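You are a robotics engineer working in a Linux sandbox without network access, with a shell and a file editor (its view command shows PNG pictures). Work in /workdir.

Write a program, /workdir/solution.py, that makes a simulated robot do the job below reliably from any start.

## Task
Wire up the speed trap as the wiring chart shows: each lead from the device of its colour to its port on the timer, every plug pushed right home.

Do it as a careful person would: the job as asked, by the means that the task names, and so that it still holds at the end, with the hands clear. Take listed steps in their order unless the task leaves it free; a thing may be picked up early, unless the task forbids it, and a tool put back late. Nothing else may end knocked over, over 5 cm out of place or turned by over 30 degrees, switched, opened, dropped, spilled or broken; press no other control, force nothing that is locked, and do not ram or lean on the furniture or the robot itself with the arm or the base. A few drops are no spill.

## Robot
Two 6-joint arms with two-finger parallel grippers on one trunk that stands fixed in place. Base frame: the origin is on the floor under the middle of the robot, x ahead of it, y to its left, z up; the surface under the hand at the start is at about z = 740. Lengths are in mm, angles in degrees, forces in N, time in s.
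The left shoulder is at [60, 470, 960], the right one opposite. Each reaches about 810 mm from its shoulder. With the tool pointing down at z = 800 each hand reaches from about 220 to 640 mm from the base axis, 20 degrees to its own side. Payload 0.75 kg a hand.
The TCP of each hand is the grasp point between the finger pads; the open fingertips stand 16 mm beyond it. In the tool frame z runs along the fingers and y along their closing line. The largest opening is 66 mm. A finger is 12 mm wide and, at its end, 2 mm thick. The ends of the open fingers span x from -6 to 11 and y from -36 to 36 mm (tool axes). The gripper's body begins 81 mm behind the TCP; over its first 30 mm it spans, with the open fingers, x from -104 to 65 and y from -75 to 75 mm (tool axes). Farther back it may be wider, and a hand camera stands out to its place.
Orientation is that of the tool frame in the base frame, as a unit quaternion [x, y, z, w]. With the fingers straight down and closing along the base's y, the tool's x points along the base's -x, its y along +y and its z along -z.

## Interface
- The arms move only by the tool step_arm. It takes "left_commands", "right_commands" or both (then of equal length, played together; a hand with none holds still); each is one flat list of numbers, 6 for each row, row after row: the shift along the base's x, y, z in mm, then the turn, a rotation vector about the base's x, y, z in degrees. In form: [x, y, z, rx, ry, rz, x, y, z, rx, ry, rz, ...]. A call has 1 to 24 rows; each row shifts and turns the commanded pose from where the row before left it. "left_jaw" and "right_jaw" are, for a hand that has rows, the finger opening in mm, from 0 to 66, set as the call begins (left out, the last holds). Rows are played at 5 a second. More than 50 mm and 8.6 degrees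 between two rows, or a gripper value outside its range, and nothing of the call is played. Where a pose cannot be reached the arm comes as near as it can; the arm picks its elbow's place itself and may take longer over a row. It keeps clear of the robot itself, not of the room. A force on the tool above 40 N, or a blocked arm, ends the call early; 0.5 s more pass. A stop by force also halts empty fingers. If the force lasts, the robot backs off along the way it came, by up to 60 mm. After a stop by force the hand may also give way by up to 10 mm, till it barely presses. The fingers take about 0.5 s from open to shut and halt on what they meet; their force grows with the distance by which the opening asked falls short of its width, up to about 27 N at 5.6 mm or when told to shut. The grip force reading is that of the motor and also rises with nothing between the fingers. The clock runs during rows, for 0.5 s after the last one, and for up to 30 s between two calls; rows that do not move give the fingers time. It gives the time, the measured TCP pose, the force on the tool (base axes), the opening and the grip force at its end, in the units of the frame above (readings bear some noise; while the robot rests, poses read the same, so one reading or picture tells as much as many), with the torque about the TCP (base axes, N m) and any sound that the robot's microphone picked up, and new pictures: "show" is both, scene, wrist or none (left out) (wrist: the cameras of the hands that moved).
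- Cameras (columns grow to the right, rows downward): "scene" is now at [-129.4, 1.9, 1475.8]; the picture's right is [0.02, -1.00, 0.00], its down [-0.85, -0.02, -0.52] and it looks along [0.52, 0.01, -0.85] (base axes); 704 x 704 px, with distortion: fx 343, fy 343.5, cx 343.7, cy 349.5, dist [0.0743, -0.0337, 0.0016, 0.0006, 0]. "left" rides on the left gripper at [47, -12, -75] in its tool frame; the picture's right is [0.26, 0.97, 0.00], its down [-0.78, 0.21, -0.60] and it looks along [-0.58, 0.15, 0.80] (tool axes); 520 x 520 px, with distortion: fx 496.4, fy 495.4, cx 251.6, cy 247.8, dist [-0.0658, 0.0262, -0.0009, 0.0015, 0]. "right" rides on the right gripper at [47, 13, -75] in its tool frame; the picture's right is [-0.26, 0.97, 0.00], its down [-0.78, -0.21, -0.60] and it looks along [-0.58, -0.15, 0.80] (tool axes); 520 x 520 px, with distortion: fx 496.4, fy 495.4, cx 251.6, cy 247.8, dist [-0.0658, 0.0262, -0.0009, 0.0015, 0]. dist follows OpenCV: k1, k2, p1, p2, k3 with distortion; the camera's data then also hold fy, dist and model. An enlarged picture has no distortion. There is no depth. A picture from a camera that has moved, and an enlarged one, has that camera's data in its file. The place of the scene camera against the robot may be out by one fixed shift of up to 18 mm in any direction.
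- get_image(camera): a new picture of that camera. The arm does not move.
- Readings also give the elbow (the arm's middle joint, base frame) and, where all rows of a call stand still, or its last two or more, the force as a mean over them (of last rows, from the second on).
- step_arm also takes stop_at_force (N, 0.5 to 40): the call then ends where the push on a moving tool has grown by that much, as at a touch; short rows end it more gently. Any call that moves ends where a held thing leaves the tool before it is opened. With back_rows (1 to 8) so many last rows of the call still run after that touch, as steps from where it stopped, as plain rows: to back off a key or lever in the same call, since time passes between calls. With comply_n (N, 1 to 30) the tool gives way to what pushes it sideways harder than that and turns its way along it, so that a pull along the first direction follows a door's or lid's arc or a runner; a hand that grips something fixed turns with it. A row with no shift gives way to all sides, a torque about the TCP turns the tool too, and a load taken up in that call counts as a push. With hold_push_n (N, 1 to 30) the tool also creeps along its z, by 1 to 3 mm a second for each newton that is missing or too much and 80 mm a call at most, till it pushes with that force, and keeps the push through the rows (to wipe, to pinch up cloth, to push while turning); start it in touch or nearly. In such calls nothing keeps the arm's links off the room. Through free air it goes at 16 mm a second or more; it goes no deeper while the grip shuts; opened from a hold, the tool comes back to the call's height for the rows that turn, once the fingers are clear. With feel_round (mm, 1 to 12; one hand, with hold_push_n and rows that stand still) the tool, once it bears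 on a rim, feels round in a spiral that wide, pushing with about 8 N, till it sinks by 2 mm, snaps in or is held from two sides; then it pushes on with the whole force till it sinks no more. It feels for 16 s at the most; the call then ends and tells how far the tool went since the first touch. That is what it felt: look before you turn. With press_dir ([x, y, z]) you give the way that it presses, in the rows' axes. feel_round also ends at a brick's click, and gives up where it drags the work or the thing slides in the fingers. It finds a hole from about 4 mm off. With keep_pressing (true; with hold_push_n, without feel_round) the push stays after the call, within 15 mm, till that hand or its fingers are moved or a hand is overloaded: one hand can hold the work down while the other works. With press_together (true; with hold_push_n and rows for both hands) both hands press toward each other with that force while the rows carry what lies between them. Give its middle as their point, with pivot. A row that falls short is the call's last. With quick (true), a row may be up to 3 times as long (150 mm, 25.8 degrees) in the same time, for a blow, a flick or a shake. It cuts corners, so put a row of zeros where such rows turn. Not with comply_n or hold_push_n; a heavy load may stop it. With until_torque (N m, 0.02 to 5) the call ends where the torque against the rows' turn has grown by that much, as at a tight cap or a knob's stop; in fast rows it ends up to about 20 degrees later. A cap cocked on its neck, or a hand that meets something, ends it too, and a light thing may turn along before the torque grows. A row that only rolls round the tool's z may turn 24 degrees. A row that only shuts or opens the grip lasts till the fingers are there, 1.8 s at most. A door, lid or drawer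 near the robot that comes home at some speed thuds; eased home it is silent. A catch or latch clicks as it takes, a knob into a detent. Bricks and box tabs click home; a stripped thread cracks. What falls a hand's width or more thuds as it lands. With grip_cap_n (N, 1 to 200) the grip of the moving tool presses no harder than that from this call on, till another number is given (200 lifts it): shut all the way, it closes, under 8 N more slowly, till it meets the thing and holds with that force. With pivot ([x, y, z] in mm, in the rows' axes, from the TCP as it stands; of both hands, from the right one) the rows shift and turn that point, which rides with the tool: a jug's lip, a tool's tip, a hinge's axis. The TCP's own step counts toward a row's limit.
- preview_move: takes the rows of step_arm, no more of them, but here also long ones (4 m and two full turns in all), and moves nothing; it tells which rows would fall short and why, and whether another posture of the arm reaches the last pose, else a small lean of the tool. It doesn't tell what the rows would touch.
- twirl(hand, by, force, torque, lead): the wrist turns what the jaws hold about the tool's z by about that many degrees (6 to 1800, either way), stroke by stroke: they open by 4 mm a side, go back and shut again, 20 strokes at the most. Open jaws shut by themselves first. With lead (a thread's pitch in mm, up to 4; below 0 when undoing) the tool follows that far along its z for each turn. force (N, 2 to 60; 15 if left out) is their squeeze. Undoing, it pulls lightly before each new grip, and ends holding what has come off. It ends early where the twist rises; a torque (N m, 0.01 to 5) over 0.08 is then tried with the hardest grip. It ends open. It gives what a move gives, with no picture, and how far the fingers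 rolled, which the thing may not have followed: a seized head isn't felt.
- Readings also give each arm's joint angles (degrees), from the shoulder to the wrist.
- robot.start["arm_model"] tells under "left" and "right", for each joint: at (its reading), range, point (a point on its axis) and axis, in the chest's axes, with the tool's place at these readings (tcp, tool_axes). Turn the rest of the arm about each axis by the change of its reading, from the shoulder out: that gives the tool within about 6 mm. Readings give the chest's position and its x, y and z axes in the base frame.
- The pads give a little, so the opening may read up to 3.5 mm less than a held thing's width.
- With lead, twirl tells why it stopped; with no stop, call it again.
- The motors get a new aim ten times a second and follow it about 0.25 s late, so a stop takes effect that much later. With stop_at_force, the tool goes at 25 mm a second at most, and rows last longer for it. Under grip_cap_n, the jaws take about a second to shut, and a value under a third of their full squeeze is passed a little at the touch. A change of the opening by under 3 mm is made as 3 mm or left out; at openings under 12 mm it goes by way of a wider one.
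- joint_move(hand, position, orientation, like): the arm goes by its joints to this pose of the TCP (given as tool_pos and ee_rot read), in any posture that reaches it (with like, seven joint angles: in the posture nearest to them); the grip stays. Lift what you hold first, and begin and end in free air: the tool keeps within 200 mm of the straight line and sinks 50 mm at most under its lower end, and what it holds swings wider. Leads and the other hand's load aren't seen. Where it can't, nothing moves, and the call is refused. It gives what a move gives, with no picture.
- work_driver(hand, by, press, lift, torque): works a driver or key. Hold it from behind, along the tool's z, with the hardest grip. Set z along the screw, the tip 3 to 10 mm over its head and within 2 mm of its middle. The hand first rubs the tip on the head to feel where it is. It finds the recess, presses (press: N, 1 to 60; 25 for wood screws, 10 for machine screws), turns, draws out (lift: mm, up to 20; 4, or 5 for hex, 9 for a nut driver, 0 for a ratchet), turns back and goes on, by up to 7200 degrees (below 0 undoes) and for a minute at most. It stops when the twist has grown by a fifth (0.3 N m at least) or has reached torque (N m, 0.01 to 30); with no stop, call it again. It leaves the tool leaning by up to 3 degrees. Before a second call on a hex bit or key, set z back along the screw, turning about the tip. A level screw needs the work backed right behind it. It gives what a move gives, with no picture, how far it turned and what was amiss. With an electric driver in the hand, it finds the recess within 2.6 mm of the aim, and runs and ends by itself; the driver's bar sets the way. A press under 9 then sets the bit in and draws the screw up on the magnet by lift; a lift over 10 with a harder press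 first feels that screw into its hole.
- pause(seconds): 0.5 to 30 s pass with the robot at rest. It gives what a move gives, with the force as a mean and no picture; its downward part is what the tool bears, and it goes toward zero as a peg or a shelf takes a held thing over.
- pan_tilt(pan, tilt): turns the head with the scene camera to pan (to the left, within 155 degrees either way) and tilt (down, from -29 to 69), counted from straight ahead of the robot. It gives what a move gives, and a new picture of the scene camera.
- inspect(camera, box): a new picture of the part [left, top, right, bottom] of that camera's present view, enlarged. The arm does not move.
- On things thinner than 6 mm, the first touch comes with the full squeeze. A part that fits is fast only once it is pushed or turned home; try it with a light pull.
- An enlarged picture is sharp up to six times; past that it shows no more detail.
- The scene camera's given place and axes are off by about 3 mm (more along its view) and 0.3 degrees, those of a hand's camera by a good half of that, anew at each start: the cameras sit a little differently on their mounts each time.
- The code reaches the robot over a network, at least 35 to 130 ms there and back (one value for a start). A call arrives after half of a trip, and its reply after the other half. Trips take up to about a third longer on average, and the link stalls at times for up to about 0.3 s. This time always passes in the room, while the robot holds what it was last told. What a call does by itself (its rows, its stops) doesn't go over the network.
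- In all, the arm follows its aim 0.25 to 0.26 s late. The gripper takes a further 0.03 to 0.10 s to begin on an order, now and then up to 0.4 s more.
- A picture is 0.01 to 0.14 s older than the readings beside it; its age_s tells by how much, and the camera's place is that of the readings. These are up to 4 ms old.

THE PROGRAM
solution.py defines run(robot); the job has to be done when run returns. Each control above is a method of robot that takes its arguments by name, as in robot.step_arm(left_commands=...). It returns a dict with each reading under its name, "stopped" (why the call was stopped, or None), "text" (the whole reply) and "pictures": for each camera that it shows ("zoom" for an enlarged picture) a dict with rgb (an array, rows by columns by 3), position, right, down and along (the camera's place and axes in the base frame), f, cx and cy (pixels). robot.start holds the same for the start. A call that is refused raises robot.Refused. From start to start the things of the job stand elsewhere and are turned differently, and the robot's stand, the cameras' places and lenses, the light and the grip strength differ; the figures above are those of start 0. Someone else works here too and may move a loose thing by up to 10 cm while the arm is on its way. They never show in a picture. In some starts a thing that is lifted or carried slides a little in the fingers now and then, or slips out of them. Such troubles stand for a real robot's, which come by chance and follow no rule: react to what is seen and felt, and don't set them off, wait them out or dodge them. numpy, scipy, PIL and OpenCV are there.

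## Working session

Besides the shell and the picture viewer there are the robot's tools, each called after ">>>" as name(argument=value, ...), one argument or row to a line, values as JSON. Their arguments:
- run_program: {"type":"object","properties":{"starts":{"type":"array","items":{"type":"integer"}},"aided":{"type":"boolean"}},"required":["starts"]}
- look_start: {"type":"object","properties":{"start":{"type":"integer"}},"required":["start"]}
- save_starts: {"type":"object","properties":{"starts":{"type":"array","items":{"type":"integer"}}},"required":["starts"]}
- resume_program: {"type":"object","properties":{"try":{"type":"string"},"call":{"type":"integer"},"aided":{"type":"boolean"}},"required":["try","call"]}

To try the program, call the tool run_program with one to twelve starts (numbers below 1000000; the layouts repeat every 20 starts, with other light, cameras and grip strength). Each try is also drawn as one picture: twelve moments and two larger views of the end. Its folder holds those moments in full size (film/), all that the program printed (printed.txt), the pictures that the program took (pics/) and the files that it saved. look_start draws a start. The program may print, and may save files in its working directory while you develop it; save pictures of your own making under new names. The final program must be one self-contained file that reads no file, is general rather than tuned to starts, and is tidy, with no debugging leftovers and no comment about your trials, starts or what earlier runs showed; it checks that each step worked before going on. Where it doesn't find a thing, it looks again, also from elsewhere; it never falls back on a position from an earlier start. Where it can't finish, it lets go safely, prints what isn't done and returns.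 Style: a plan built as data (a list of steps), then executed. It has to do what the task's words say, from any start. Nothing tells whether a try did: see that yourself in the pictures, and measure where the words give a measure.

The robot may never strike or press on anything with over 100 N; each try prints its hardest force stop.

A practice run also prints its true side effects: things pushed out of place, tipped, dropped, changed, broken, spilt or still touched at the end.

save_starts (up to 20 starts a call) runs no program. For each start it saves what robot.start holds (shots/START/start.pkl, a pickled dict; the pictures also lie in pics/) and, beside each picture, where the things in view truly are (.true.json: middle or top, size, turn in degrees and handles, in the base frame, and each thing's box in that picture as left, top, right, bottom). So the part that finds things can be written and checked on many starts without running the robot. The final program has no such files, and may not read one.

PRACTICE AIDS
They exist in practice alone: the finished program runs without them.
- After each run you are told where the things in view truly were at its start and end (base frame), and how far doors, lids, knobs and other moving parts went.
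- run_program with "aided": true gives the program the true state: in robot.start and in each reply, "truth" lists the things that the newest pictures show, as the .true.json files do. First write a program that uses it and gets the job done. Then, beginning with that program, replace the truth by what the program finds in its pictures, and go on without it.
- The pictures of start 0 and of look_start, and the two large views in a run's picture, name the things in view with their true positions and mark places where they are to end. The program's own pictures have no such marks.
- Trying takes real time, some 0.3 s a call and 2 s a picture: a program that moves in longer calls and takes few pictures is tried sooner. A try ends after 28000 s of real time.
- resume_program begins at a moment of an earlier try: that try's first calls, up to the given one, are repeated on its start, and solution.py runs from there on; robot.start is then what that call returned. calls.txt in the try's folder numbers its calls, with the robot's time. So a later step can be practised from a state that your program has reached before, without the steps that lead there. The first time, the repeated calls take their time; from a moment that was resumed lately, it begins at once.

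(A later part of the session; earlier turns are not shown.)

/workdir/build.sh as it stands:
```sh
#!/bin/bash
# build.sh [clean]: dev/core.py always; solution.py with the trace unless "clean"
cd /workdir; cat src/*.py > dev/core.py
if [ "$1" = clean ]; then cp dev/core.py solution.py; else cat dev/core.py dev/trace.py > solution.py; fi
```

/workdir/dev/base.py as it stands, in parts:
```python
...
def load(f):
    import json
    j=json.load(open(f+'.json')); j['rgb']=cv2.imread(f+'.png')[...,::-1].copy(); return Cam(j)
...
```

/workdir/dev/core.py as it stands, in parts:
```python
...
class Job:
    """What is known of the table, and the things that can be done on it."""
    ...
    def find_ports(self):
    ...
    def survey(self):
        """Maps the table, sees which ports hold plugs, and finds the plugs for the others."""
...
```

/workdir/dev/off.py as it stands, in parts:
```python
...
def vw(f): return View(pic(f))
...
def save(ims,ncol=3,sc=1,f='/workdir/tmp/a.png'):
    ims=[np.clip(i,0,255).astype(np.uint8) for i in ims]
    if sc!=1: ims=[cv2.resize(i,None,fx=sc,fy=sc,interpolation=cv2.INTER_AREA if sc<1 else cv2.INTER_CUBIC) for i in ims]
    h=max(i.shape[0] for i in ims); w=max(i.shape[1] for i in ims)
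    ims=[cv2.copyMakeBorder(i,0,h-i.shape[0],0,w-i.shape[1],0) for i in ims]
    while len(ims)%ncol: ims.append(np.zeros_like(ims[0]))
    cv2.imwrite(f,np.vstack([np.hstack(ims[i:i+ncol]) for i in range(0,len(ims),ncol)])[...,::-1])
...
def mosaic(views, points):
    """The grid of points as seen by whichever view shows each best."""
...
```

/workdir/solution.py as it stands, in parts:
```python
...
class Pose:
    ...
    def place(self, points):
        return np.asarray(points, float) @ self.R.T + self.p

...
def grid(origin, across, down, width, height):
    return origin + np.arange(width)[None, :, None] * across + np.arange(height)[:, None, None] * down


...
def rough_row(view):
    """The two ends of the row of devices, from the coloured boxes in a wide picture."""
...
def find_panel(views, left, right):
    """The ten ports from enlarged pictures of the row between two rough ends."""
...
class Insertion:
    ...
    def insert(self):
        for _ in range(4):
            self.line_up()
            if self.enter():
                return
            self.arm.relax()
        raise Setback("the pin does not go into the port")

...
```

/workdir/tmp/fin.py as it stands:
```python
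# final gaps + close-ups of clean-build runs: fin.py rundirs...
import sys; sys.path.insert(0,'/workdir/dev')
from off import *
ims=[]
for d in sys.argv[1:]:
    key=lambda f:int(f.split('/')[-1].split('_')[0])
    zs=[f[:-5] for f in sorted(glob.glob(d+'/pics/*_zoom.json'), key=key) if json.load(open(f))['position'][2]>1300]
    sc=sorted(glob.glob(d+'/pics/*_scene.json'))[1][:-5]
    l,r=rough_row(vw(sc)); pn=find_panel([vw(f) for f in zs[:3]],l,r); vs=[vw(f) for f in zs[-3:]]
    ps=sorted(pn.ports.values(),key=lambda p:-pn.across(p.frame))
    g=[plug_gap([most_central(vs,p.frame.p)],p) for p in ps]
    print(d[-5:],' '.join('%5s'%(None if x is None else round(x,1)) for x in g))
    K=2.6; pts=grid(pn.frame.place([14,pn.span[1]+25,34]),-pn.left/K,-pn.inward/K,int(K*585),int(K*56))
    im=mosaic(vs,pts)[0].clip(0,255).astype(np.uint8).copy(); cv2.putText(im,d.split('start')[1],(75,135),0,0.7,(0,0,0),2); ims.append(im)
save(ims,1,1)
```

View /workdir/tmp/a.png

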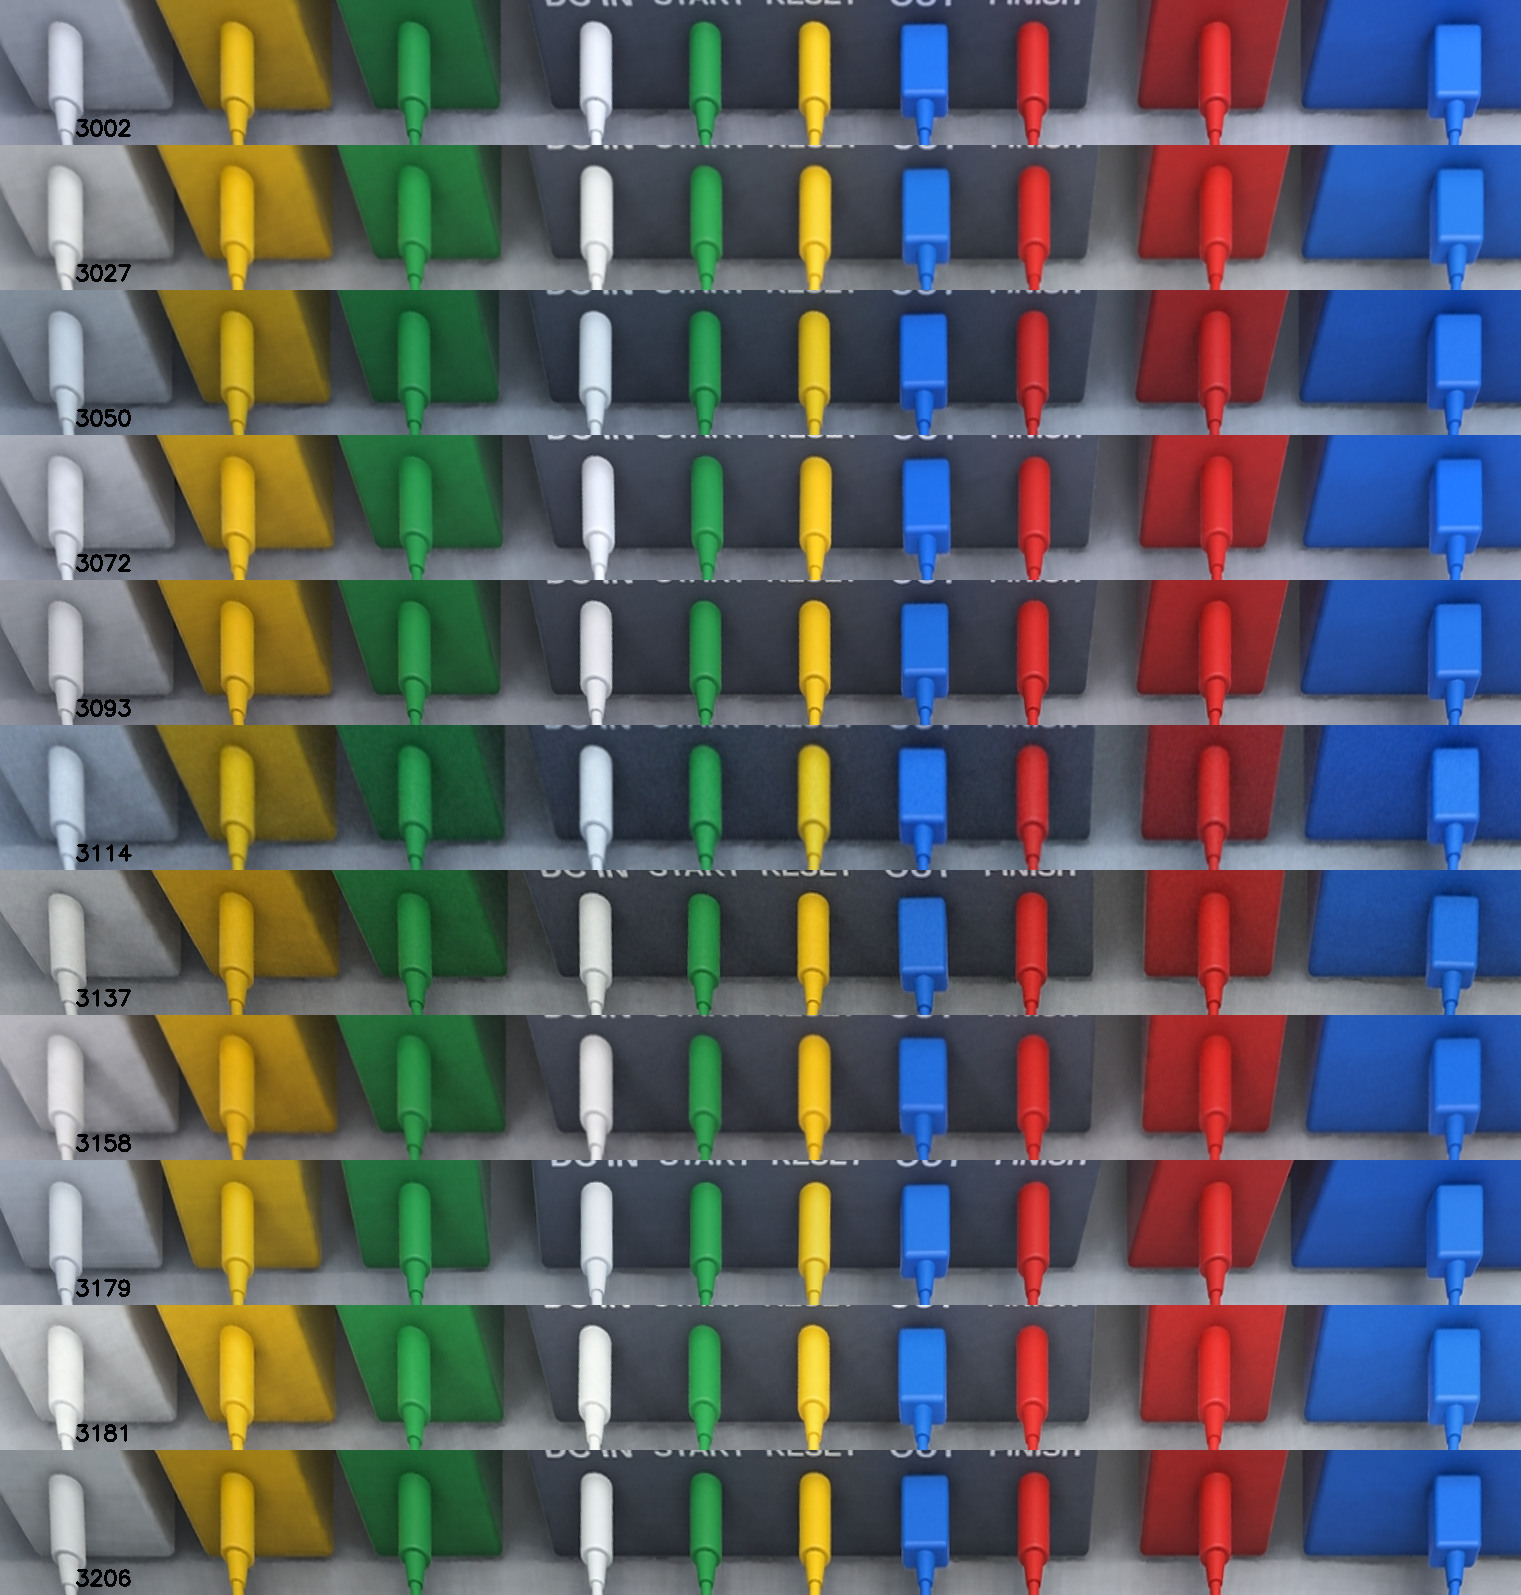

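>>> run_program(
  starts=[3137,4000,4023,4044,4065,4088,4109,4131,4155,4176,4197],
)

```text
start 3137: the program ran to its end; ended at 753 s after 500 calls; force stops 0; side effects: none; picture: runs/036_start3137/film.png
truly, at the start (base frame, mm): white lead middle [299.0, 205.0, 744.0]; white plug middle [415.0, 240.0, 746.0], turned -73.0 degrees; white plug middle [414.0, 204.0, 746.0], turned -84.0 degrees; green lead middle [329.0, 70.0, 744.0]; green plug middle [442.0, 26.0, 746.0], turned -121.0 degrees; green plug middle [417.0, -13.0, 746.0], turned -124.0 degrees; yellow lead middle [344.0, 255.0, 742.0]; yellow plug middle [435.0, 336.0, 746.0], turned -59.0 degrees; yellow plug middle [458.0, 296.0, 746.0], turned -58.0 degrees; blue lead middle [287.0, -178.0, 742.0]; blue plug middle [379.0, -103.0, 746.0], turned -62.0 degrees; blue plug middle [401.0, -143.0, 746.0], turned -62.0 degrees; red lead middle [327.0, 110.0, 743.0]; red plug middle [443.0, 151.0, 746.0], turned -82.0 degrees; red plug middle [447.0, 102.0, 746.0], turned -81.0 degrees
truly, at the end (base frame, mm): white lead middle [392.0, 261.0, 760.0]; white plug middle [491.0, 385.0, 776.0], turned -89.0 degrees; white plug middle [491.0, 181.0, 776.0], turned -90.0 degrees; green lead middle [377.0, 198.0, 760.0]; green plug middle [493.0, 251.0, 776.0], turned -90.0 degrees; green plug middle [493.0, 139.0, 776.0], turned -90.0 degrees; yellow lead middle [392.0, 216.0, 759.0]; yellow plug middle [493.0, 319.0, 776.0], turned -90.0 degrees; yellow plug middle [493.0, 97.0, 776.0], turned -90.0 degrees; blue lead middle [385.0, -47.0, 763.0]; blue plug middle [490.0, 55.0, 776.0], turned -90.0 degrees; blue plug middle [491.0, -149.0, 776.0], turned -90.0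 degrees; red lead middle [375.0, -26.0, 758.0]; red plug middle [493.0, 13.0, 776.0], turned -90.0 degrees; red plug middle [493.0, -57.0, 776.0], turned -90.0 degrees; red t-shirt middle [683.0, -348.0, 772.0], its own corners (two of the hem, then the upper outer ends) [[604.0, -353.0, 741.0], [676.0, -344.0, 741.0], [733.0, -447.0, 741.0], [628.0, -272.0, 741.0]], the middle of its top edge [767.0, -370.0, 745.0], 20% lying open
All ten plugs are home.

start 4000: the program ran to its end; ended at 739 s after 511 calls; force stops 0; side effects: none; picture: runs/036_start4000/film.png
truly, at the start (base frame, mm): white lead middle [321.0, 124.0, 745.0]; white plug middle [414.0, 198.0, 746.0], turned -61.0 degrees; white plug middle [436.0, 158.0, 746.0], turned -65.0 degrees; green lead middle [317.0, -17.0, 742.0]; green plug middle [439.0, -21.0, 746.0], turned -103.0 degrees; green plug middle [428.0, -66.0, 746.0], turned -103.0 degrees; yellow lead middle [302.0, 276.0, 742.0]; yellow plug middle [417.0, 313.0, 746.0], turned -83.0 degrees; yellow plug middle [423.0, 268.0, 746.0], turned -83.0 degrees; blue lead middle [301.0, -201.0, 742.0]; blue plug middle [400.0, -135.0, 746.0], turned -68.0 degrees; blue plug middle [418.0, -178.0, 746.0], turned -68.0 degrees; red lead middle [314.0, 78.0, 742.0]; red plug middle [436.0, 86.0, 746.0], turned -97.0 degrees; red plug middle [430.0, 40.0, 746.0], turned -98.0 degrees
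truly, at the end (base frame, mm): white lead middle [386.0, 231.0, 758.0]; white plug middle [490.0, 335.0, 776.0], turned -88.0 degrees; white plug middle [491.0, 131.0, 776.0], turned -90.0 degrees; green lead middle [377.0, 142.0, 758.0]; green plug middle [493.0, 201.0, 776.0], turned -90.0 degrees; green plug middle [493.0, 89.0, 776.0], turned -90.0 degrees; yellow lead middle [389.0, 161.0, 762.0]; yellow plug middle [493.0, 269.0, 776.0], turned -90.0 degrees; yellow plug middle [493.0, 47.0, 776.0], turned -90.0 degrees; blue lead middle [386.0, -97.0, 759.0]; blue plug middle [490.0, 5.0, 776.0], turned -90.0 degrees; blue plug middle [490.0, -199.0, 776.0], turned -90.0 degrees; red lead middle [375.0, -77.0, 759.0]; red plug middle [493.0, -37.0, 776.0], turned -90.0 degrees; red plug middle [493.0, -107.0, 776.0], turned -90.0 degrees; red t-shirt middle [683.0, -399.0, 772.0], its own corners (two of the hem, then the upper outer ends) [[604.0, -404.0, 741.0], [676.0, -394.0, 741.0], [732.0, -497.0, 741.0], [628.0, -322.0, 741.0]], the middle of its top edge [766.0, -421.0, 745.0], 20% lying open
All ten plugs are home.

start 4023: the program ran to its end; ended at 816 s after 525 calls; force stops 0; side effects: none; picture: runs/036_start4023/film.png
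truly, at the start (base frame, mm): white lead middle [289.0, 142.0, 742.0]; white plug middle [386.0, 212.0, 746.0], turned -66.0 degrees; white plug middle [405.0, 170.0, 746.0], turned -66.0 degrees; green lead middle [310.0, -79.0, 743.0]; green plug middle [418.0, -18.0, 746.0], turned -73.0 degrees; green plug middle [427.0, -63.0, 746.0], turned -73.0 degrees; yellow lead middle [334.0, 261.0, 742.0]; yellow plug middle [453.0, 286.0, 746.0], turned -89.0 degrees; yellow plug middle [454.0, 240.0, 746.0], turned -89.0 degrees; blue lead middle [344.0, -137.0, 743.0]; blue plug middle [466.0, -124.0, 746.0], turned -90.0 degrees; blue plug middle [456.0, -168.0, 746.0], turned -94.0 degrees; red lead middle [291.0, 46.0, 742.0]; red plug middle [407.0, 80.0, 746.0], turned -84.0 degrees; red plug middle [412.0, 34.0, 746.0], turned -84.0 degrees
truly, at the end (base frame, mm): white lead middle [386.0, 232.0, 759.0]; white plug middle [490.0, 335.0, 776.0], turned -89.0 degrees; white plug middle [490.0, 131.0, 776.0], turned -91.0 degrees; green lead middle [377.0, 142.0, 758.0]; green plug middle [493.0, 201.0, 776.0], turned -90.0 degrees; green plug middle [493.0, 89.0, 776.0], turned -90.0 degrees; yellow lead middle [388.0, 162.0, 762.0]; yellow plug middle [493.0, 269.0, 776.0], turned -90.0 degrees; yellow plug middle [493.0, 47.0, 776.0], turned -91.0 degrees; blue lead middle [386.0, -97.0, 758.0]; blue plug middle [490.0, 5.0, 776.0], turned -90.0 degrees; blue plug middle [491.0, -199.0, 776.0], turned -90.0 degrees; red lead middle [375.0, -76.0, 759.0]; red plug middle [493.0, -37.0, 776.0], turned -90.0 degrees; red plug middle [493.0, -107.0, 776.0], turned -90.0 degrees; red t-shirt middle [683.0, -398.0, 772.0], its own corners (two of the hem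, then the upper outer ends) [[604.0, -403.0, 741.0], [676.0, -394.0, 741.0], [733.0, -497.0, 741.0], [628.0, -322.0, 741.0]], the middle of its top edge [767.0, -420.0, 745.0], 20% lying open
All ten plugs are home.

start 4044: the program ran to its end; ended at 772 s after 530 calls; force stops 0; side effects: none; picture: runs/036_start4044/film.png
truly, at the start (base frame, mm): white lead middle [302.0, 183.0, 742.0]; white plug middle [412.0, 234.0, 746.0], turned -74.0 degrees; white plug middle [418.0, 188.0, 746.0], turned -77.0 degrees; green lead middle [291.0, 46.0, 742.0]; green plug middle [413.0, 48.0, 746.0], turned -100.0 degrees; green plug middle [405.0, 3.0, 746.0], turned -100.0 degrees; yellow lead middle [326.0, 399.0, 742.0]; yellow plug middle [445.0, 373.0, 746.0], turned -113.0 degrees; yellow plug middle [427.0, 331.0, 746.0], turned -113.0 degrees; blue lead middle [294.0, -86.0, 742.0]; blue plug middle [412.0, -66.0, 746.0], turned -92.0 degrees; blue plug middle [410.0, -112.0, 746.0], turned -92.0 degrees; red lead middle [276.0, 76.0, 746.0]; red plug middle [383.0, 127.0, 746.0], turned 119.0 degrees; red plug middle [393.0, 77.0, 746.0], turned 87.0 degrees
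truly, at the end (base frame, mm): white lead middle [390.0, 270.0, 759.0]; white plug middle [491.0, 385.0, 776.0], turned -90.0 degrees; white plug middle [491.0, 181.0, 776.0], turned -90.0 degrees; green lead middle [379.0, 188.0, 757.0]; green plug middle [493.0, 251.0, 776.0], turned -90.0 degrees; green plug middle [493.0, 139.0, 776.0], turned -90.0 degrees; yellow lead middle [396.0, 227.0, 759.0]; yellow plug middle [493.0, 319.0, 776.0], turned -90.0 degrees; yellow plug middle [493.0, 97.0, 776.0], turned -90.0 degrees; blue lead middle [386.0, -47.0, 759.0]; blue plug middle [491.0, 55.0, 776.0], turned -90.0 degrees; blue plug middle [490.0, -149.0, 776.0], turned -90.0 degrees; red lead middle [431.0, 50.0, 765.0]; red plug middle [493.0, 13.0, 776.0], turned 90.0 degrees; red plug middle [493.0, -57.0, 776.0], turned 89.0 degrees; red t-shirt middle [683.0, -349.0, 772.0], its own corners (two of the hem, then the upper outer ends) [[604.0, -354.0, 741.0], [676.0, -344.0, 741.0], [732.0, -447.0, 741.0], [628.0, -272.0, 741.0]], the middle of its top edge [766.0, -371.0, 745.0], 20% lying open
All ten plugs are home.

start 4065: the program ran to its end; ended at 821 s after 550 calls; force stops 0; side effects: none; picture: runs/036_start4065/film.png
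truly, at the start (base frame, mm): white lead middle [296.0, 209.0, 742.0]; white plug middle [415.0, 196.0, 746.0], turned -107.0 degrees; white plug middle [401.0, 152.0, 746.0], turned -107.0 degrees; green lead middle [325.0, -2.0, 742.0]; green plug middle [446.0, -2.0, 746.0], turned -101.0 degrees; green plug middle [437.0, -48.0, 746.0], turned -101.0 degrees; yellow lead middle [345.0, 367.0, 742.0]; yellow plug middle [458.0, 323.0, 746.0], turned -123.0 degrees; yellow plug middle [433.0, 284.0, 746.0], turned -123.0 degrees; blue lead middle [333.0, -218.0, 742.0]; blue plug middle [423.0, -141.0, 746.0], turned -61.0 degrees; blue plug middle [446.0, -182.0, 746.0], turned -61.0 degrees; red lead middle [328.0, 108.0, 742.0]; red plug middle [448.0, 87.0, 746.0], turned -111.0 degrees; red plug middle [432.0, 43.0, 746.0], turned -111.0 degrees
truly, at the end (base frame, mm): white lead middle [391.0, 220.0, 760.0]; white plug middle [491.0, 335.0, 776.0], turned -90.0 degrees; white plug middle [491.0, 131.0, 776.0], turned -90.0 degrees; green lead middle [377.0, 148.0, 760.0]; green plug middle [493.0, 201.0, 776.0], turned -90.0 degrees; green plug middle [493.0, 89.0, 776.0], turned -90.0 degrees; yellow lead middle [391.0, 173.0, 760.0]; yellow plug middle [493.0, 269.0, 776.0], turned -90.0 degrees; yellow plug middle [493.0, 47.0, 776.0], turned -91.0 degrees; blue lead middle [385.0, -97.0, 762.0]; blue plug middle [490.0, 5.0, 776.0], turned -89.0 degrees; blue plug middle [490.0, -199.0, 776.0], turned -91.0 degrees; red lead middle [376.0, -76.0, 758.0]; red plug middle [493.0, -37.0, 776.0], turned -90.0 degrees; red plug middle [493.0, -107.0, 776.0], turned -90.0 degrees; red t-shirt middle [683.0, -399.0, 772.0], its own corners (two of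 the hem, then the upper outer ends) [[604.0, -404.0, 741.0], [676.0, -394.0, 741.0], [732.0, -497.0, 741.0], [628.0, -322.0, 741.0]], the middle of its top edge [766.0, -421.0, 745.0], 20% lying open
All ten plugs are home.

start 4088: the program ran to its end; ended at 894 s after 586 calls; force stops 0; side effects: none; picture: runs/036_start4088/film.png
truly, at the start (base frame, mm): white lead middle [271.0, 156.0, 743.0]; white plug middle [387.0, 194.0, 746.0], turned -83.0 degrees; white plug middle [386.0, 151.0, 747.0], turned -75.0 degrees; green lead middle [271.0, -80.0, 742.0]; green plug middle [374.0, -14.0, 746.0], turned -68.0 degrees; green plug middle [391.0, -57.0, 746.0], turned -68.0 degrees; yellow lead middle [306.0, 285.0, 742.0]; yellow plug middle [426.0, 302.0, 746.0], turned -93.0 degrees; yellow plug middle [424.0, 256.0, 746.0], turned -93.0 degrees; blue lead middle [322.0, -222.0, 742.0]; blue plug middle [412.0, -144.0, 746.0], turned -60.0 degrees; blue plug middle [435.0, -184.0, 746.0], turned -60.0 degrees; red lead middle [337.0, 116.0, 743.0]; red plug middle [458.0, 97.0, 746.0], turned -109.0 degrees; red plug middle [442.0, 56.0, 746.0], turned -109.0 degrees
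truly, at the end (base frame, mm): white lead middle [390.0, 214.0, 760.0]; white plug middle [491.0, 335.0, 776.0], turned -89.0 degrees; white plug middle [491.0, 131.0, 776.0], turned -90.0 degrees; green lead middle [377.0, 148.0, 760.0]; green plug middle [493.0, 201.0, 776.0], turned -90.0 degrees; green plug middle [493.0, 89.0, 776.0], turned -90.0 degrees; yellow lead middle [393.0, 170.0, 760.0]; yellow plug middle [493.0, 269.0, 776.0], turned -90.0 degrees; yellow plug middle [493.0, 47.0, 776.0], turned -91.0 degrees; blue lead middle [385.0, -98.0, 762.0]; blue plug middle [490.0, 5.0, 776.0], turned -90.0 degrees; blue plug middle [490.0, -199.0, 776.0], turned -90.0 degrees; red lead middle [375.0, -74.0, 758.0]; red plug middle [493.0, -37.0, 776.0], turned -90.0 degrees; red plug middle [493.0, -107.0, 776.0], turned -90.0 degrees; red t-shirt middle [683.0, -399.0, 772.0], its own corners (two of the hem, then the upper outer ends) [[604.0, -404.0, 741.0], [676.0, -394.0, 741.0], [732.0, -497.0, 741.0], [628.0, -322.0, 741.0]], the middle of its top edge [766.0, -421.0, 745.0], 20% lying open
All ten plugs are home.

start 4109: the program ran to its end; ended at 754 s after 511 calls; force stops 0; side effects: none; picture: runs/036_start4109/film.png
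truly, at the start (base frame, mm): white lead middle [281.0, 215.0, 742.0]; white plug middle [394.0, 256.0, 746.0], turned -82.0 degrees; white plug middle [400.0, 210.0, 746.0], turned -82.0 degrees; green lead middle [272.0, -10.0, 742.0]; green plug middle [387.0, 30.0, 746.0], turned -82.0 degrees; green plug middle [393.0, -15.0, 746.0], turned -82.0 degrees; yellow lead middle [299.0, 331.0, 742.0]; yellow plug middle [420.0, 337.0, 746.0], turned -98.0 degrees; yellow plug middle [413.0, 292.0, 746.0], turned -98.0 degrees; blue lead middle [287.0, -150.0, 742.0]; blue plug middle [402.0, -119.0, 746.0], turned -86.0 degrees; blue plug middle [405.0, -165.0, 746.0], turned -86.0 degrees; red lead middle [334.0, 111.0, 742.0]; red plug middle [452.0, 140.0, 746.0], turned -87.0 degrees; red plug middle [455.0, 94.0, 746.0], turned -87.0 degrees
truly, at the end (base frame, mm): white lead middle [390.0, 264.0, 759.0]; white plug middle [491.0, 385.0, 776.0], turned -90.0 degrees; white plug middle [491.0, 181.0, 776.0], turned -90.0 degrees; green lead middle [377.0, 198.0, 760.0]; green plug middle [493.0, 251.0, 776.0], turned -90.0 degrees; green plug middle [493.0, 139.0, 776.0], turned -90.0 degrees; yellow lead middle [392.0, 219.0, 760.0]; yellow plug middle [493.0, 319.0, 776.0], turned -90.0 degrees; yellow plug middle [493.0, 97.0, 776.0], turned -90.0 degrees; blue lead middle [385.0, -47.0, 763.0]; blue plug middle [491.0, 55.0, 776.0], turned -90.0 degrees; blue plug middle [490.0, -149.0, 776.0], turned -90.0 degrees; red lead middle [375.0, -25.0, 758.0]; red plug middle [493.0, 13.0, 776.0], turned -90.0 degrees; red plug middle [493.0, -57.0, 776.0], turned -90.0 degrees; red t-shirt middle [683.0, -349.0, 772.0], its own corners (two of the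 hem, then the upper outer ends) [[604.0, -354.0, 741.0], [676.0, -344.0, 741.0], [732.0, -447.0, 741.0], [628.0, -272.0, 741.0]], the middle of its top edge [766.0, -371.0, 745.0], 20% lying open
All ten plugs are home.

start 4131: the program ran to its end; ended at 759 s after 507 calls; force stops 0; side effects: none; picture: runs/036_start4131/film.png
truly, at the start (base frame, mm): white lead middle [285.0, 179.0, 742.0]; white plug middle [386.0, 242.0, 746.0], turned -69.0 degrees; white plug middle [403.0, 199.0, 746.0], turned -69.0 degrees; green lead middle [273.0, -34.0, 743.0]; green plug middle [368.0, 46.0, 747.0], turned -53.0 degrees; green plug middle [390.0, -7.0, 746.0], turned -66.0 degrees; yellow lead middle [293.0, 359.0, 742.0]; yellow plug middle [412.0, 384.0, 746.0], turned -89.0 degrees; yellow plug middle [413.0, 338.0, 746.0], turned -89.0 degrees; blue lead middle [300.0, -121.0, 742.0]; blue plug middle [417.0, -100.0, 746.0], turned -91.0 degrees; blue plug middle [416.0, -146.0, 746.0], turned -91.0 degrees; red lead middle [336.0, 42.0, 742.0]; red plug middle [446.0, 94.0, 746.0], turned -71.0 degrees; red plug middle [456.0, 51.0, 746.0], turned -74.0 degrees
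truly, at the end (base frame, mm): white lead middle [390.0, 270.0, 761.0]; white plug middle [491.0, 385.0, 776.0], turned -90.0 degrees; white plug middle [491.0, 181.0, 777.0], turned -90.0 degrees; green lead middle [377.0, 198.0, 760.0]; green plug middle [493.0, 251.0, 776.0], turned -90.0 degrees; green plug middle [493.0, 139.0, 776.0], turned -90.0 degrees; yellow lead middle [391.0, 224.0, 761.0]; yellow plug middle [493.0, 319.0, 776.0], turned -90.0 degrees; yellow plug middle [493.0, 97.0, 776.0], turned -91.0 degrees; blue lead middle [385.0, -48.0, 762.0]; blue plug middle [490.0, 55.0, 776.0], turned -90.0 degrees; blue plug middle [490.0, -149.0, 776.0], turned -90.0 degrees; red lead middle [375.0, -26.0, 758.0]; red plug middle [493.0, 13.0, 776.0], turned -90.0 degrees; red plug middle [493.0, -57.0, 776.0], turned -90.0 degrees; red t-shirt middle [683.0, -349.0, 772.0], its own corners (two of the hem, then the upper outer ends) [[604.0, -354.0, 741.0], [676.0, -344.0, 741.0], [732.0, -447.0, 741.0], [628.0, -272.0, 741.0]], the middle of its top edge [766.0, -371.0, 745.0], 20% lying open
All ten plugs are home.

start 4155: the program ran to its end; ended at 814 s after 537 calls; force stops 0; side effects: none; picture: runs/036_start4155/film.png
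truly, at the start (base frame, mm): white lead middle [343.0, 193.0, 742.0]; white plug middle [462.0, 207.0, 746.0], turned -95.0 degrees; white plug middle [458.0, 161.0, 746.0], turned -95.0 degrees; green lead middle [267.0, -88.0, 742.0]; green plug middle [366.0, -17.0, 746.0], turned -66.0 degrees; green plug middle [385.0, -59.0, 746.0], turned -66.0 degrees; yellow lead middle [296.0, 288.0, 742.0]; yellow plug middle [416.0, 298.0, 746.0], turned -96.0 degrees; yellow plug middle [412.0, 253.0, 746.0], turned -96.0 degrees; blue lead middle [276.0, -224.0, 742.0]; blue plug middle [372.0, -154.0, 746.0], turned -65.0 degrees; blue plug middle [391.0, -196.0, 746.0], turned -65.0 degrees; red lead middle [339.0, 23.0, 742.0]; red plug middle [455.0, 31.0, 746.0], turned -88.0 degrees; red plug middle [457.0, -15.0, 746.0], turned -88.0 degrees
truly, at the end (base frame, mm): white lead middle [391.0, 219.0, 760.0]; white plug middle [491.0, 335.0, 776.0], turned -89.0 degrees; white plug middle [490.0, 131.0, 776.0], turned -90.0 degrees; green lead middle [381.0, 134.0, 756.0]; green plug middle [493.0, 201.0, 776.0], turned -90.0 degrees; green plug middle [493.0, 89.0, 776.0], turned -90.0 degrees; yellow lead middle [394.0, 174.0, 757.0]; yellow plug middle [493.0, 269.0, 776.0], turned -90.0 degrees; yellow plug middle [493.0, 47.0, 776.0], turned -91.0 degrees; blue lead middle [386.0, -98.0, 760.0]; blue plug middle [490.0, 5.0, 776.0], turned -90.0 degrees; blue plug middle [490.0, -199.0, 776.0], turned -90.0 degrees; red lead middle [433.0, -4.0, 769.0]; red plug middle [493.0, -37.0, 776.0], turned -90.0 degrees; red plug middle [493.0, -106.0, 776.0], turned -91.0 degrees; red t-shirt middle [683.0, -399.0, 772.0], its own corners (two of the hem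, then the upper outer ends) [[604.0, -404.0, 741.0], [676.0, -394.0, 741.0], [732.0, -497.0, 741.0], [628.0, -322.0, 741.0]], the middle of its top edge [766.0, -421.0, 745.0], 20% lying open
All ten plugs are home.

start 4176: the program ran to its end; ended at 728 s after 490 calls; force stops 0; side effects: none; picture: runs/036_start4176/film.png
truly, at the start (base frame, mm): white lead middle [277.0, 102.0, 742.0]; white plug middle [382.0, 160.0, 746.0], turned -72.0 degrees; white plug middle [395.0, 116.0, 746.0], turned -72.0 degrees; green lead middle [315.0, -16.0, 742.0]; green plug middle [433.0, -24.0, 746.0], turned -110.0 degrees; green plug middle [423.0, -80.0, 746.0], turned -109.0 degrees; yellow lead middle [303.0, 262.0, 742.0]; yellow plug middle [405.0, 328.0, 746.0], turned -68.0 degrees; yellow plug middle [422.0, 285.0, 746.0], turned -68.0 degrees; blue lead middle [271.0, -201.0, 742.0]; blue plug middle [370.0, -135.0, 746.0], turned -67.0 degrees; blue plug middle [388.0, -177.0, 746.0], turned -67.0 degrees; red lead middle [268.0, 54.0, 745.0]; red plug middle [390.0, 68.0, 747.0], turned 103.0 degrees; red plug middle [375.0, 30.0, 746.0], turned 66.0 degrees
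truly, at the end (base frame, mm): white lead middle [390.0, 220.0, 761.0]; white plug middle [491.0, 335.0, 776.0], turned -90.0 degrees; white plug middle [491.0, 131.0, 776.0], turned -90.0 degrees; green lead middle [378.0, 150.0, 757.0]; green plug middle [493.0, 201.0, 776.0], turned -90.0 degrees; green plug middle [493.0, 89.0, 776.0], turned -90.0 degrees; yellow lead middle [391.0, 173.0, 762.0]; yellow plug middle [493.0, 269.0, 776.0], turned -90.0 degrees; yellow plug middle [493.0, 47.0, 776.0], turned -90.0 degrees; blue lead middle [385.0, -98.0, 764.0]; blue plug middle [490.0, 5.0, 776.0], turned -90.0 degrees; blue plug middle [490.0, -199.0, 776.0], turned -90.0 degrees; red lead middle [381.0, -79.0, 762.0]; red plug middle [493.0, -37.0, 776.0], turned 89.0 degrees; red plug middle [493.0, -107.0, 776.0], turned 90.0 degrees; red t-shirt middle [683.0, -399.0, 772.0], its own corners (two of the hem, then the upper outer ends) [[604.0, -404.0, 741.0], [676.0, -394.0, 741.0], [732.0, -497.0, 741.0], [628.0, -322.0, 741.0]], the middle of its top edge [766.0, -421.0, 745.0], 20% lying open
All ten plugs are home.

start 4197: the program ran to its end; ended at 804 s after 530 calls; force stops 0; side effects: none; picture: runs/036_start4197/film.png
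truly, at the start (base frame, mm): white lead middle [300.0, 205.0, 744.0]; white plug middle [415.0, 240.0, 746.0], turned -73.0 degrees; white plug middle [414.0, 204.0, 746.0], turned -84.0 degrees; green lead middle [329.0, 70.0, 744.0]; green plug middle [442.0, 26.0, 746.0], turned -121.0 degrees; green plug middle [417.0, -13.0, 746.0], turned -124.0 degrees; yellow lead middle [344.0, 255.0, 742.0]; yellow plug middle [435.0, 336.0, 746.0], turned -59.0 degrees; yellow plug middle [458.0, 296.0, 746.0], turned -58.0 degrees; blue lead middle [287.0, -178.0, 742.0]; blue plug middle [379.0, -103.0, 746.0], turned -62.0 degrees; blue plug middle [401.0, -143.0, 746.0], turned -62.0 degrees; red lead middle [327.0, 110.0, 743.0]; red plug middle [443.0, 151.0, 746.0], turned -82.0 degrees; red plug middle [447.0, 102.0, 746.0], turned -81.0 degrees
truly, at the end (base frame, mm): white lead middle [386.0, 276.0, 757.0]; white plug middle [491.0, 385.0, 776.0], turned -89.0 degrees; white plug middle [491.0, 181.0, 776.0], turned -90.0 degrees; green lead middle [377.0, 195.0, 759.0]; green plug middle [493.0, 251.0, 776.0], turned -90.0 degrees; green plug middle [493.0, 139.0, 776.0], turned -90.0 degrees; yellow lead middle [389.0, 207.0, 759.0]; yellow plug middle [493.0, 319.0, 776.0], turned -89.0 degrees; yellow plug middle [493.0, 97.0, 776.0], turned -90.0 degrees; blue lead middle [385.0, -47.0, 762.0]; blue plug middle [491.0, 55.0, 776.0], turned -90.0 degrees; blue plug middle [490.0, -149.0, 776.0], turned -90.0 degrees; red lead middle [376.0, -27.0, 758.0]; red plug middle [493.0, 13.0, 776.0], turned -90.0 degrees; red plug middle [493.0, -57.0, 776.0], turned -90.0 degrees; red t-shirt middle [683.0, -349.0, 772.0], its own corners (two of the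 hem, then the upper outer ends) [[604.0, -354.0, 741.0], [676.0, -344.0, 741.0], [732.0, -447.0, 741.0], [628.0, -272.0, 741.0]], the middle of its top edge [766.0, -371.0, 745.0], 20% lying open
All ten plugs are home.
```

```bash
cd /workdir && cp solution.py old/solution_036.py && cp -r src old/src_036; python3 tmp/fin.py runs/036_*; cp tmp/a.png tmp/v1.png; cat > tmp/endv.py <<'EOF'
import sys; sys.path.insert(0,'/workdir/dev')
from off import *
ims=[]
for d in sys.argv[1:]:
    key=lambda f:int(f.split('/')[-1].split('_')[0])
    zs=[f[:-5] for f in sorted(glob.glob(d+'/pics/*_zoom.json'), key=key) if json.load(open(f))['position'][2]>1300]
    sc=sorted(glob.glob(d+'/pics/*_scene.json'))[1][:-5]
    l,r=rough_row(vw(sc)); pn=find_panel([vw(f) for f in zs[:3]],l,r); vs=[vw(f) for f in zs[-3:]]
    K=0.9; pts=grid(pn.frame.place([70,pn.span[1]+45,6]),-pn.left/K,-pn.inward/K,int(K*620),int(K*320))
    im=mosaic(vs,pts)[0].clip(0,255).astype(np.uint8).copy(); cv2.putText(im,d.split('start')[1],(25,275),0,0.7,(0,0,0),2); ims.append(im)
save(ims,3,1)
EOF
python3 tmp/endv.py runs/036_*
```

```text
t3137  -0.3   0.1  -0.3  -0.3  -0.4  -0.4  -0.5  -0.3   0.3  -0.4
t4000  -0.4  -0.3  -0.3  -0.4  -0.4   0.0  -0.5   0.1  -0.4  -0.5
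t4023  -0.3   0.3  -0.3  -0.4  -0.3  -0.5  -0.2  -0.5   0.2  -0.4
t4044  -0.2  -0.3  -0.3  -0.5   0.0  -0.4   0.1  -0.2  -0.3  -0.3
t4065  -0.3  -0.2  -0.3  -0.5   0.0   0.2  -0.4  -0.0  -0.2  -0.2
t4088  -0.3  -0.3  -0.3  -0.4  -0.6  -0.4  -0.4  -0.4   0.1  -0.4
t4109  -0.3  -0.3  -0.3  -0.4  -0.5  -0.5  -0.5  -0.3  -0.1   0.2
t4131  -0.4  -0.2   0.1  -0.6  -0.5  -0.4  -0.5  -0.4  -0.3   0.4
t4155  -0.5   0.1  -0.4  -0.7  -0.7  -0.4  -0.6  -0.0  -0.4  -0.4
t4176  -0.4  -0.4  -0.3  -0.5  -0.4  -0.5  -0.4  -0.5  -0.4   0.2
t4197  -0.2   0.2  -0.2  -0.5   0.1  -0.3  -0.5  -0.5  -0.1   0.3
```

View /workdir/tmp/a.png

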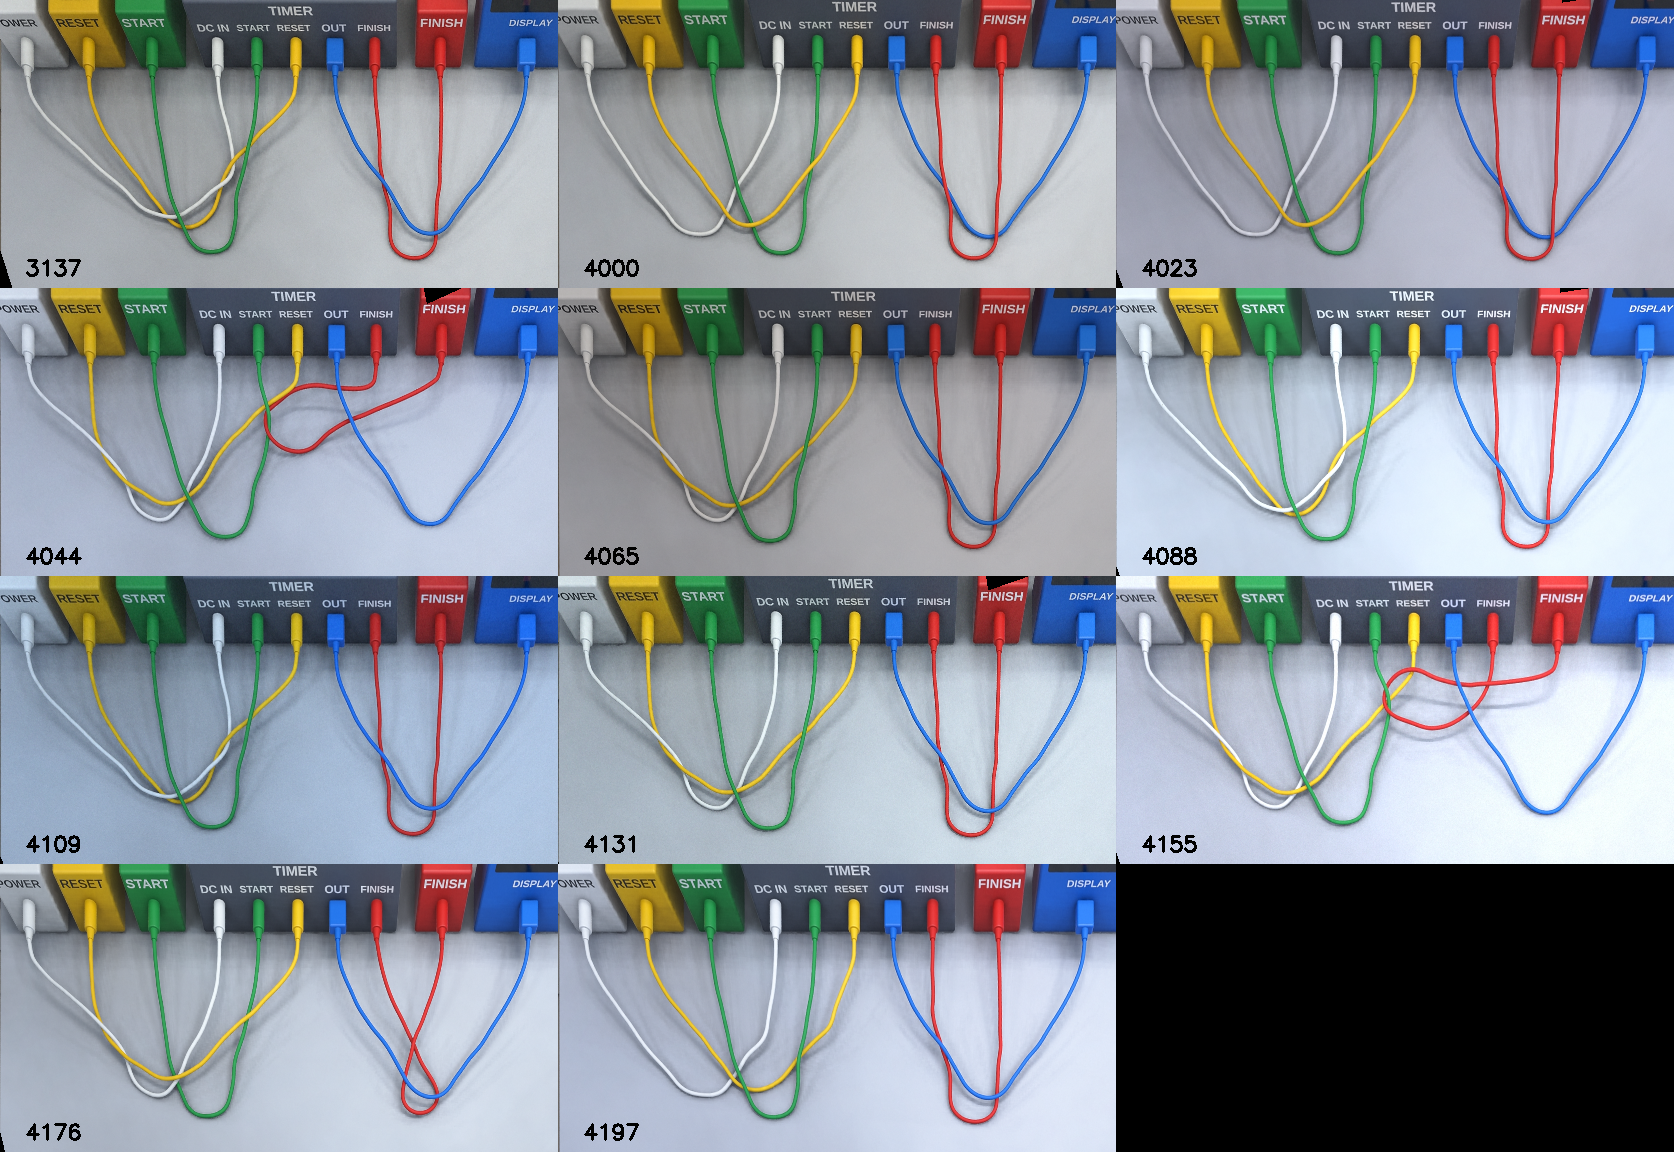

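```bash
cd /workdir && cat dev/core.py > solution.py && cat >> solution.py <<'EOF'

def run(robot):
    np.set_printoptions(precision=1, suppress=True, linewidth=200)
    job = Job(robot)
    for k in range(5):
        job.setbacks = k
        try:
            job.find_ports(); job.surveyed = False; job.survey()
            print(k, job.panel.frame.p, round(job.panel.yaw, 2), np.array(job.panel.span), len(job.loose), len(job.gaps))
        except Setback as e:
            print(k, 'setback', e)
EOF
```

```text
(no output)
```

>>> run_program(
  starts=[14,19],
)

```text
start 14: the program ran to its end; ended at 41 s after 41 calls; force stops 0; side effects: none; picture: runs/037_start14/film.png
truly, at the start (base frame, mm): white lead middle [366.0, 265.0, 747.0]; white plug middle [484.0, 255.0, 746.0], turned -107.0 degrees; white plug middle [470.0, 211.0, 746.0], turned -107.0 degrees; green lead middle [326.0, -14.0, 742.0]; green plug middle [438.0, 33.0, 746.0], turned -78.0 degrees; green plug middle [447.0, -12.0, 746.0], turned -78.0 degrees; yellow lead middle [284.0, 235.0, 742.0]; yellow plug middle [376.0, 313.0, 746.0], turned -60.0 degrees; yellow plug middle [399.0, 273.0, 746.0], turned -60.0 degrees; blue lead middle [382.0, -204.0, 742.0]; blue plug middle [483.0, -142.0, 746.0], turned -69.0 degrees; blue plug middle [499.0, -185.0, 746.0], turned -69.0 degrees; red lead middle [354.0, 147.0, 742.0]; red plug middle [475.0, 161.0, 746.0], turned -95.0 degrees; red plug middle [471.0, 115.0, 746.0], turned -95.0 degrees
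truly, at the end (base frame, mm): white lead middle [366.0, 265.0, 747.0]; white plug middle [484.0, 255.0, 746.0], turned -107.0 degrees; white plug middle [470.0, 211.0, 746.0], turned -107.0 degrees; green lead middle [326.0, -14.0, 742.0]; green plug middle [438.0, 33.0, 746.0], turned -78.0 degrees; green plug middle [447.0, -12.0, 746.0], turned -78.0 degrees; yellow lead middle [284.0, 235.0, 742.0]; yellow plug middle [376.0, 313.0, 746.0], turned -60.0 degrees; yellow plug middle [399.0, 273.0, 746.0], turned -60.0 degrees; blue lead middle [382.0, -204.0, 742.0]; blue plug middle [483.0, -142.0, 746.0], turned -69.0 degrees; blue plug middle [499.0, -185.0, 746.0], turned -69.0 degrees; red lead middle [354.0, 147.0, 742.0]; red plug middle [475.0, 161.0, 746.0], turned -95.0 degrees; red plug middle [471.0, 115.0, 746.0], turned -95.0 degrees
0 [552.7  98.8 743.7] 0.01 [-246.3  287.4] 10 0
1 [552.2  99.6 742.9] -0.02 [-246.3  287.6] 10 0
2 [552.3  98.6 743.6] -0.01 [-246.3  287.4] 10 0
3 [551.4 100.8 742.3] -0.09 [-246.3  287.7] 10 0
4 [551.5  99.8 742.6] -0.09 [-246.3  287.7] 10 0

start 19: the program ran to its end; ended at 40 s after 41 calls; force stops 0; side effects: none; picture: runs/037_start19/film.png
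truly, at the start (base frame, mm): white lead middle [328.0, 82.0, 742.0]; white plug middle [437.0, 102.0, 746.0], turned -101.0 degrees; white plug middle [450.0, 57.0, 746.0], turned -95.0 degrees; green lead middle [316.0, -169.0, 742.0]; green plug middle [432.0, -136.0, 746.0], turned -85.0 degrees; green plug middle [436.0, -181.0, 746.0], turned -85.0 degrees; yellow lead middle [333.0, 159.0, 742.0]; yellow plug middle [438.0, 220.0, 746.0], turned -71.0 degrees; yellow plug middle [453.0, 176.0, 746.0], turned -71.0 degrees; blue lead middle [331.0, -258.0, 742.0]; blue plug middle [445.0, -222.0, 746.0], turned -84.0 degrees; blue plug middle [450.0, -268.0, 746.0], turned -84.0 degrees; red lead middle [308.0, 27.0, 744.0]; red plug middle [422.0, -15.0, 746.0], turned -116.0 degrees; red plug middle [400.0, -52.0, 746.0], turned -123.0 degrees
truly, at the end (base frame, mm): white lead middle [328.0, 82.0, 742.0]; white plug middle [437.0, 102.0, 746.0], turned -101.0 degrees; white plug middle [450.0, 57.0, 746.0], turned -95.0 degrees; green lead middle [316.0, -169.0, 742.0]; green plug middle [432.0, -136.0, 746.0], turned -85.0 degrees; green plug middle [436.0, -181.0, 746.0], turned -85.0 degrees; yellow lead middle [333.0, 159.0, 742.0]; yellow plug middle [438.0, 220.0, 746.0], turned -71.0 degrees; yellow plug middle [453.0, 176.0, 746.0], turned -71.0 degrees; blue lead middle [331.0, -258.0, 742.0]; blue plug middle [445.0, -222.0, 746.0], turned -84.0 degrees; blue plug middle [450.0, -268.0, 746.0], turned -84.0 degrees; red lead middle [308.0, 27.0, 744.0]; red plug middle [422.0, -15.0, 746.0], turned -116.0 degrees; red plug middle [400.0, -52.0, 746.0], turned -123.0 degrees; red t-shirt middle [683.0, -499.0, 772.0], its own corners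 (two of the hem, then the upper outer ends) [[604.0, -504.0, 741.0], [676.0, -494.0, 741.0], [732.0, -597.0, 741.0], [628.0, -422.0, 741.0]], the middle of its top edge [766.0, -521.0, 745.0], 20% lying open
0 [489.2 -56.4 738.2] -0.05 [-245.9  288.2] 10 0
1 [489.1 -57.  738.4] -0.02 [-245.9  288.1] 10 0
2 [489.1 -58.1 738.5] 0.04 [-246.1  288. ] 10 0
3 [489.2 -55.9 738.6] -0.07 [-245.9  288.1] 10 0
4 [489.1 -57.1 738.3] -0.01 [-246.  288.] 10 0
```

```bash
cd /workdir && ./build.sh clean && cmp solution.py old/solution_036.py && echo restored
```

```text
restored
```

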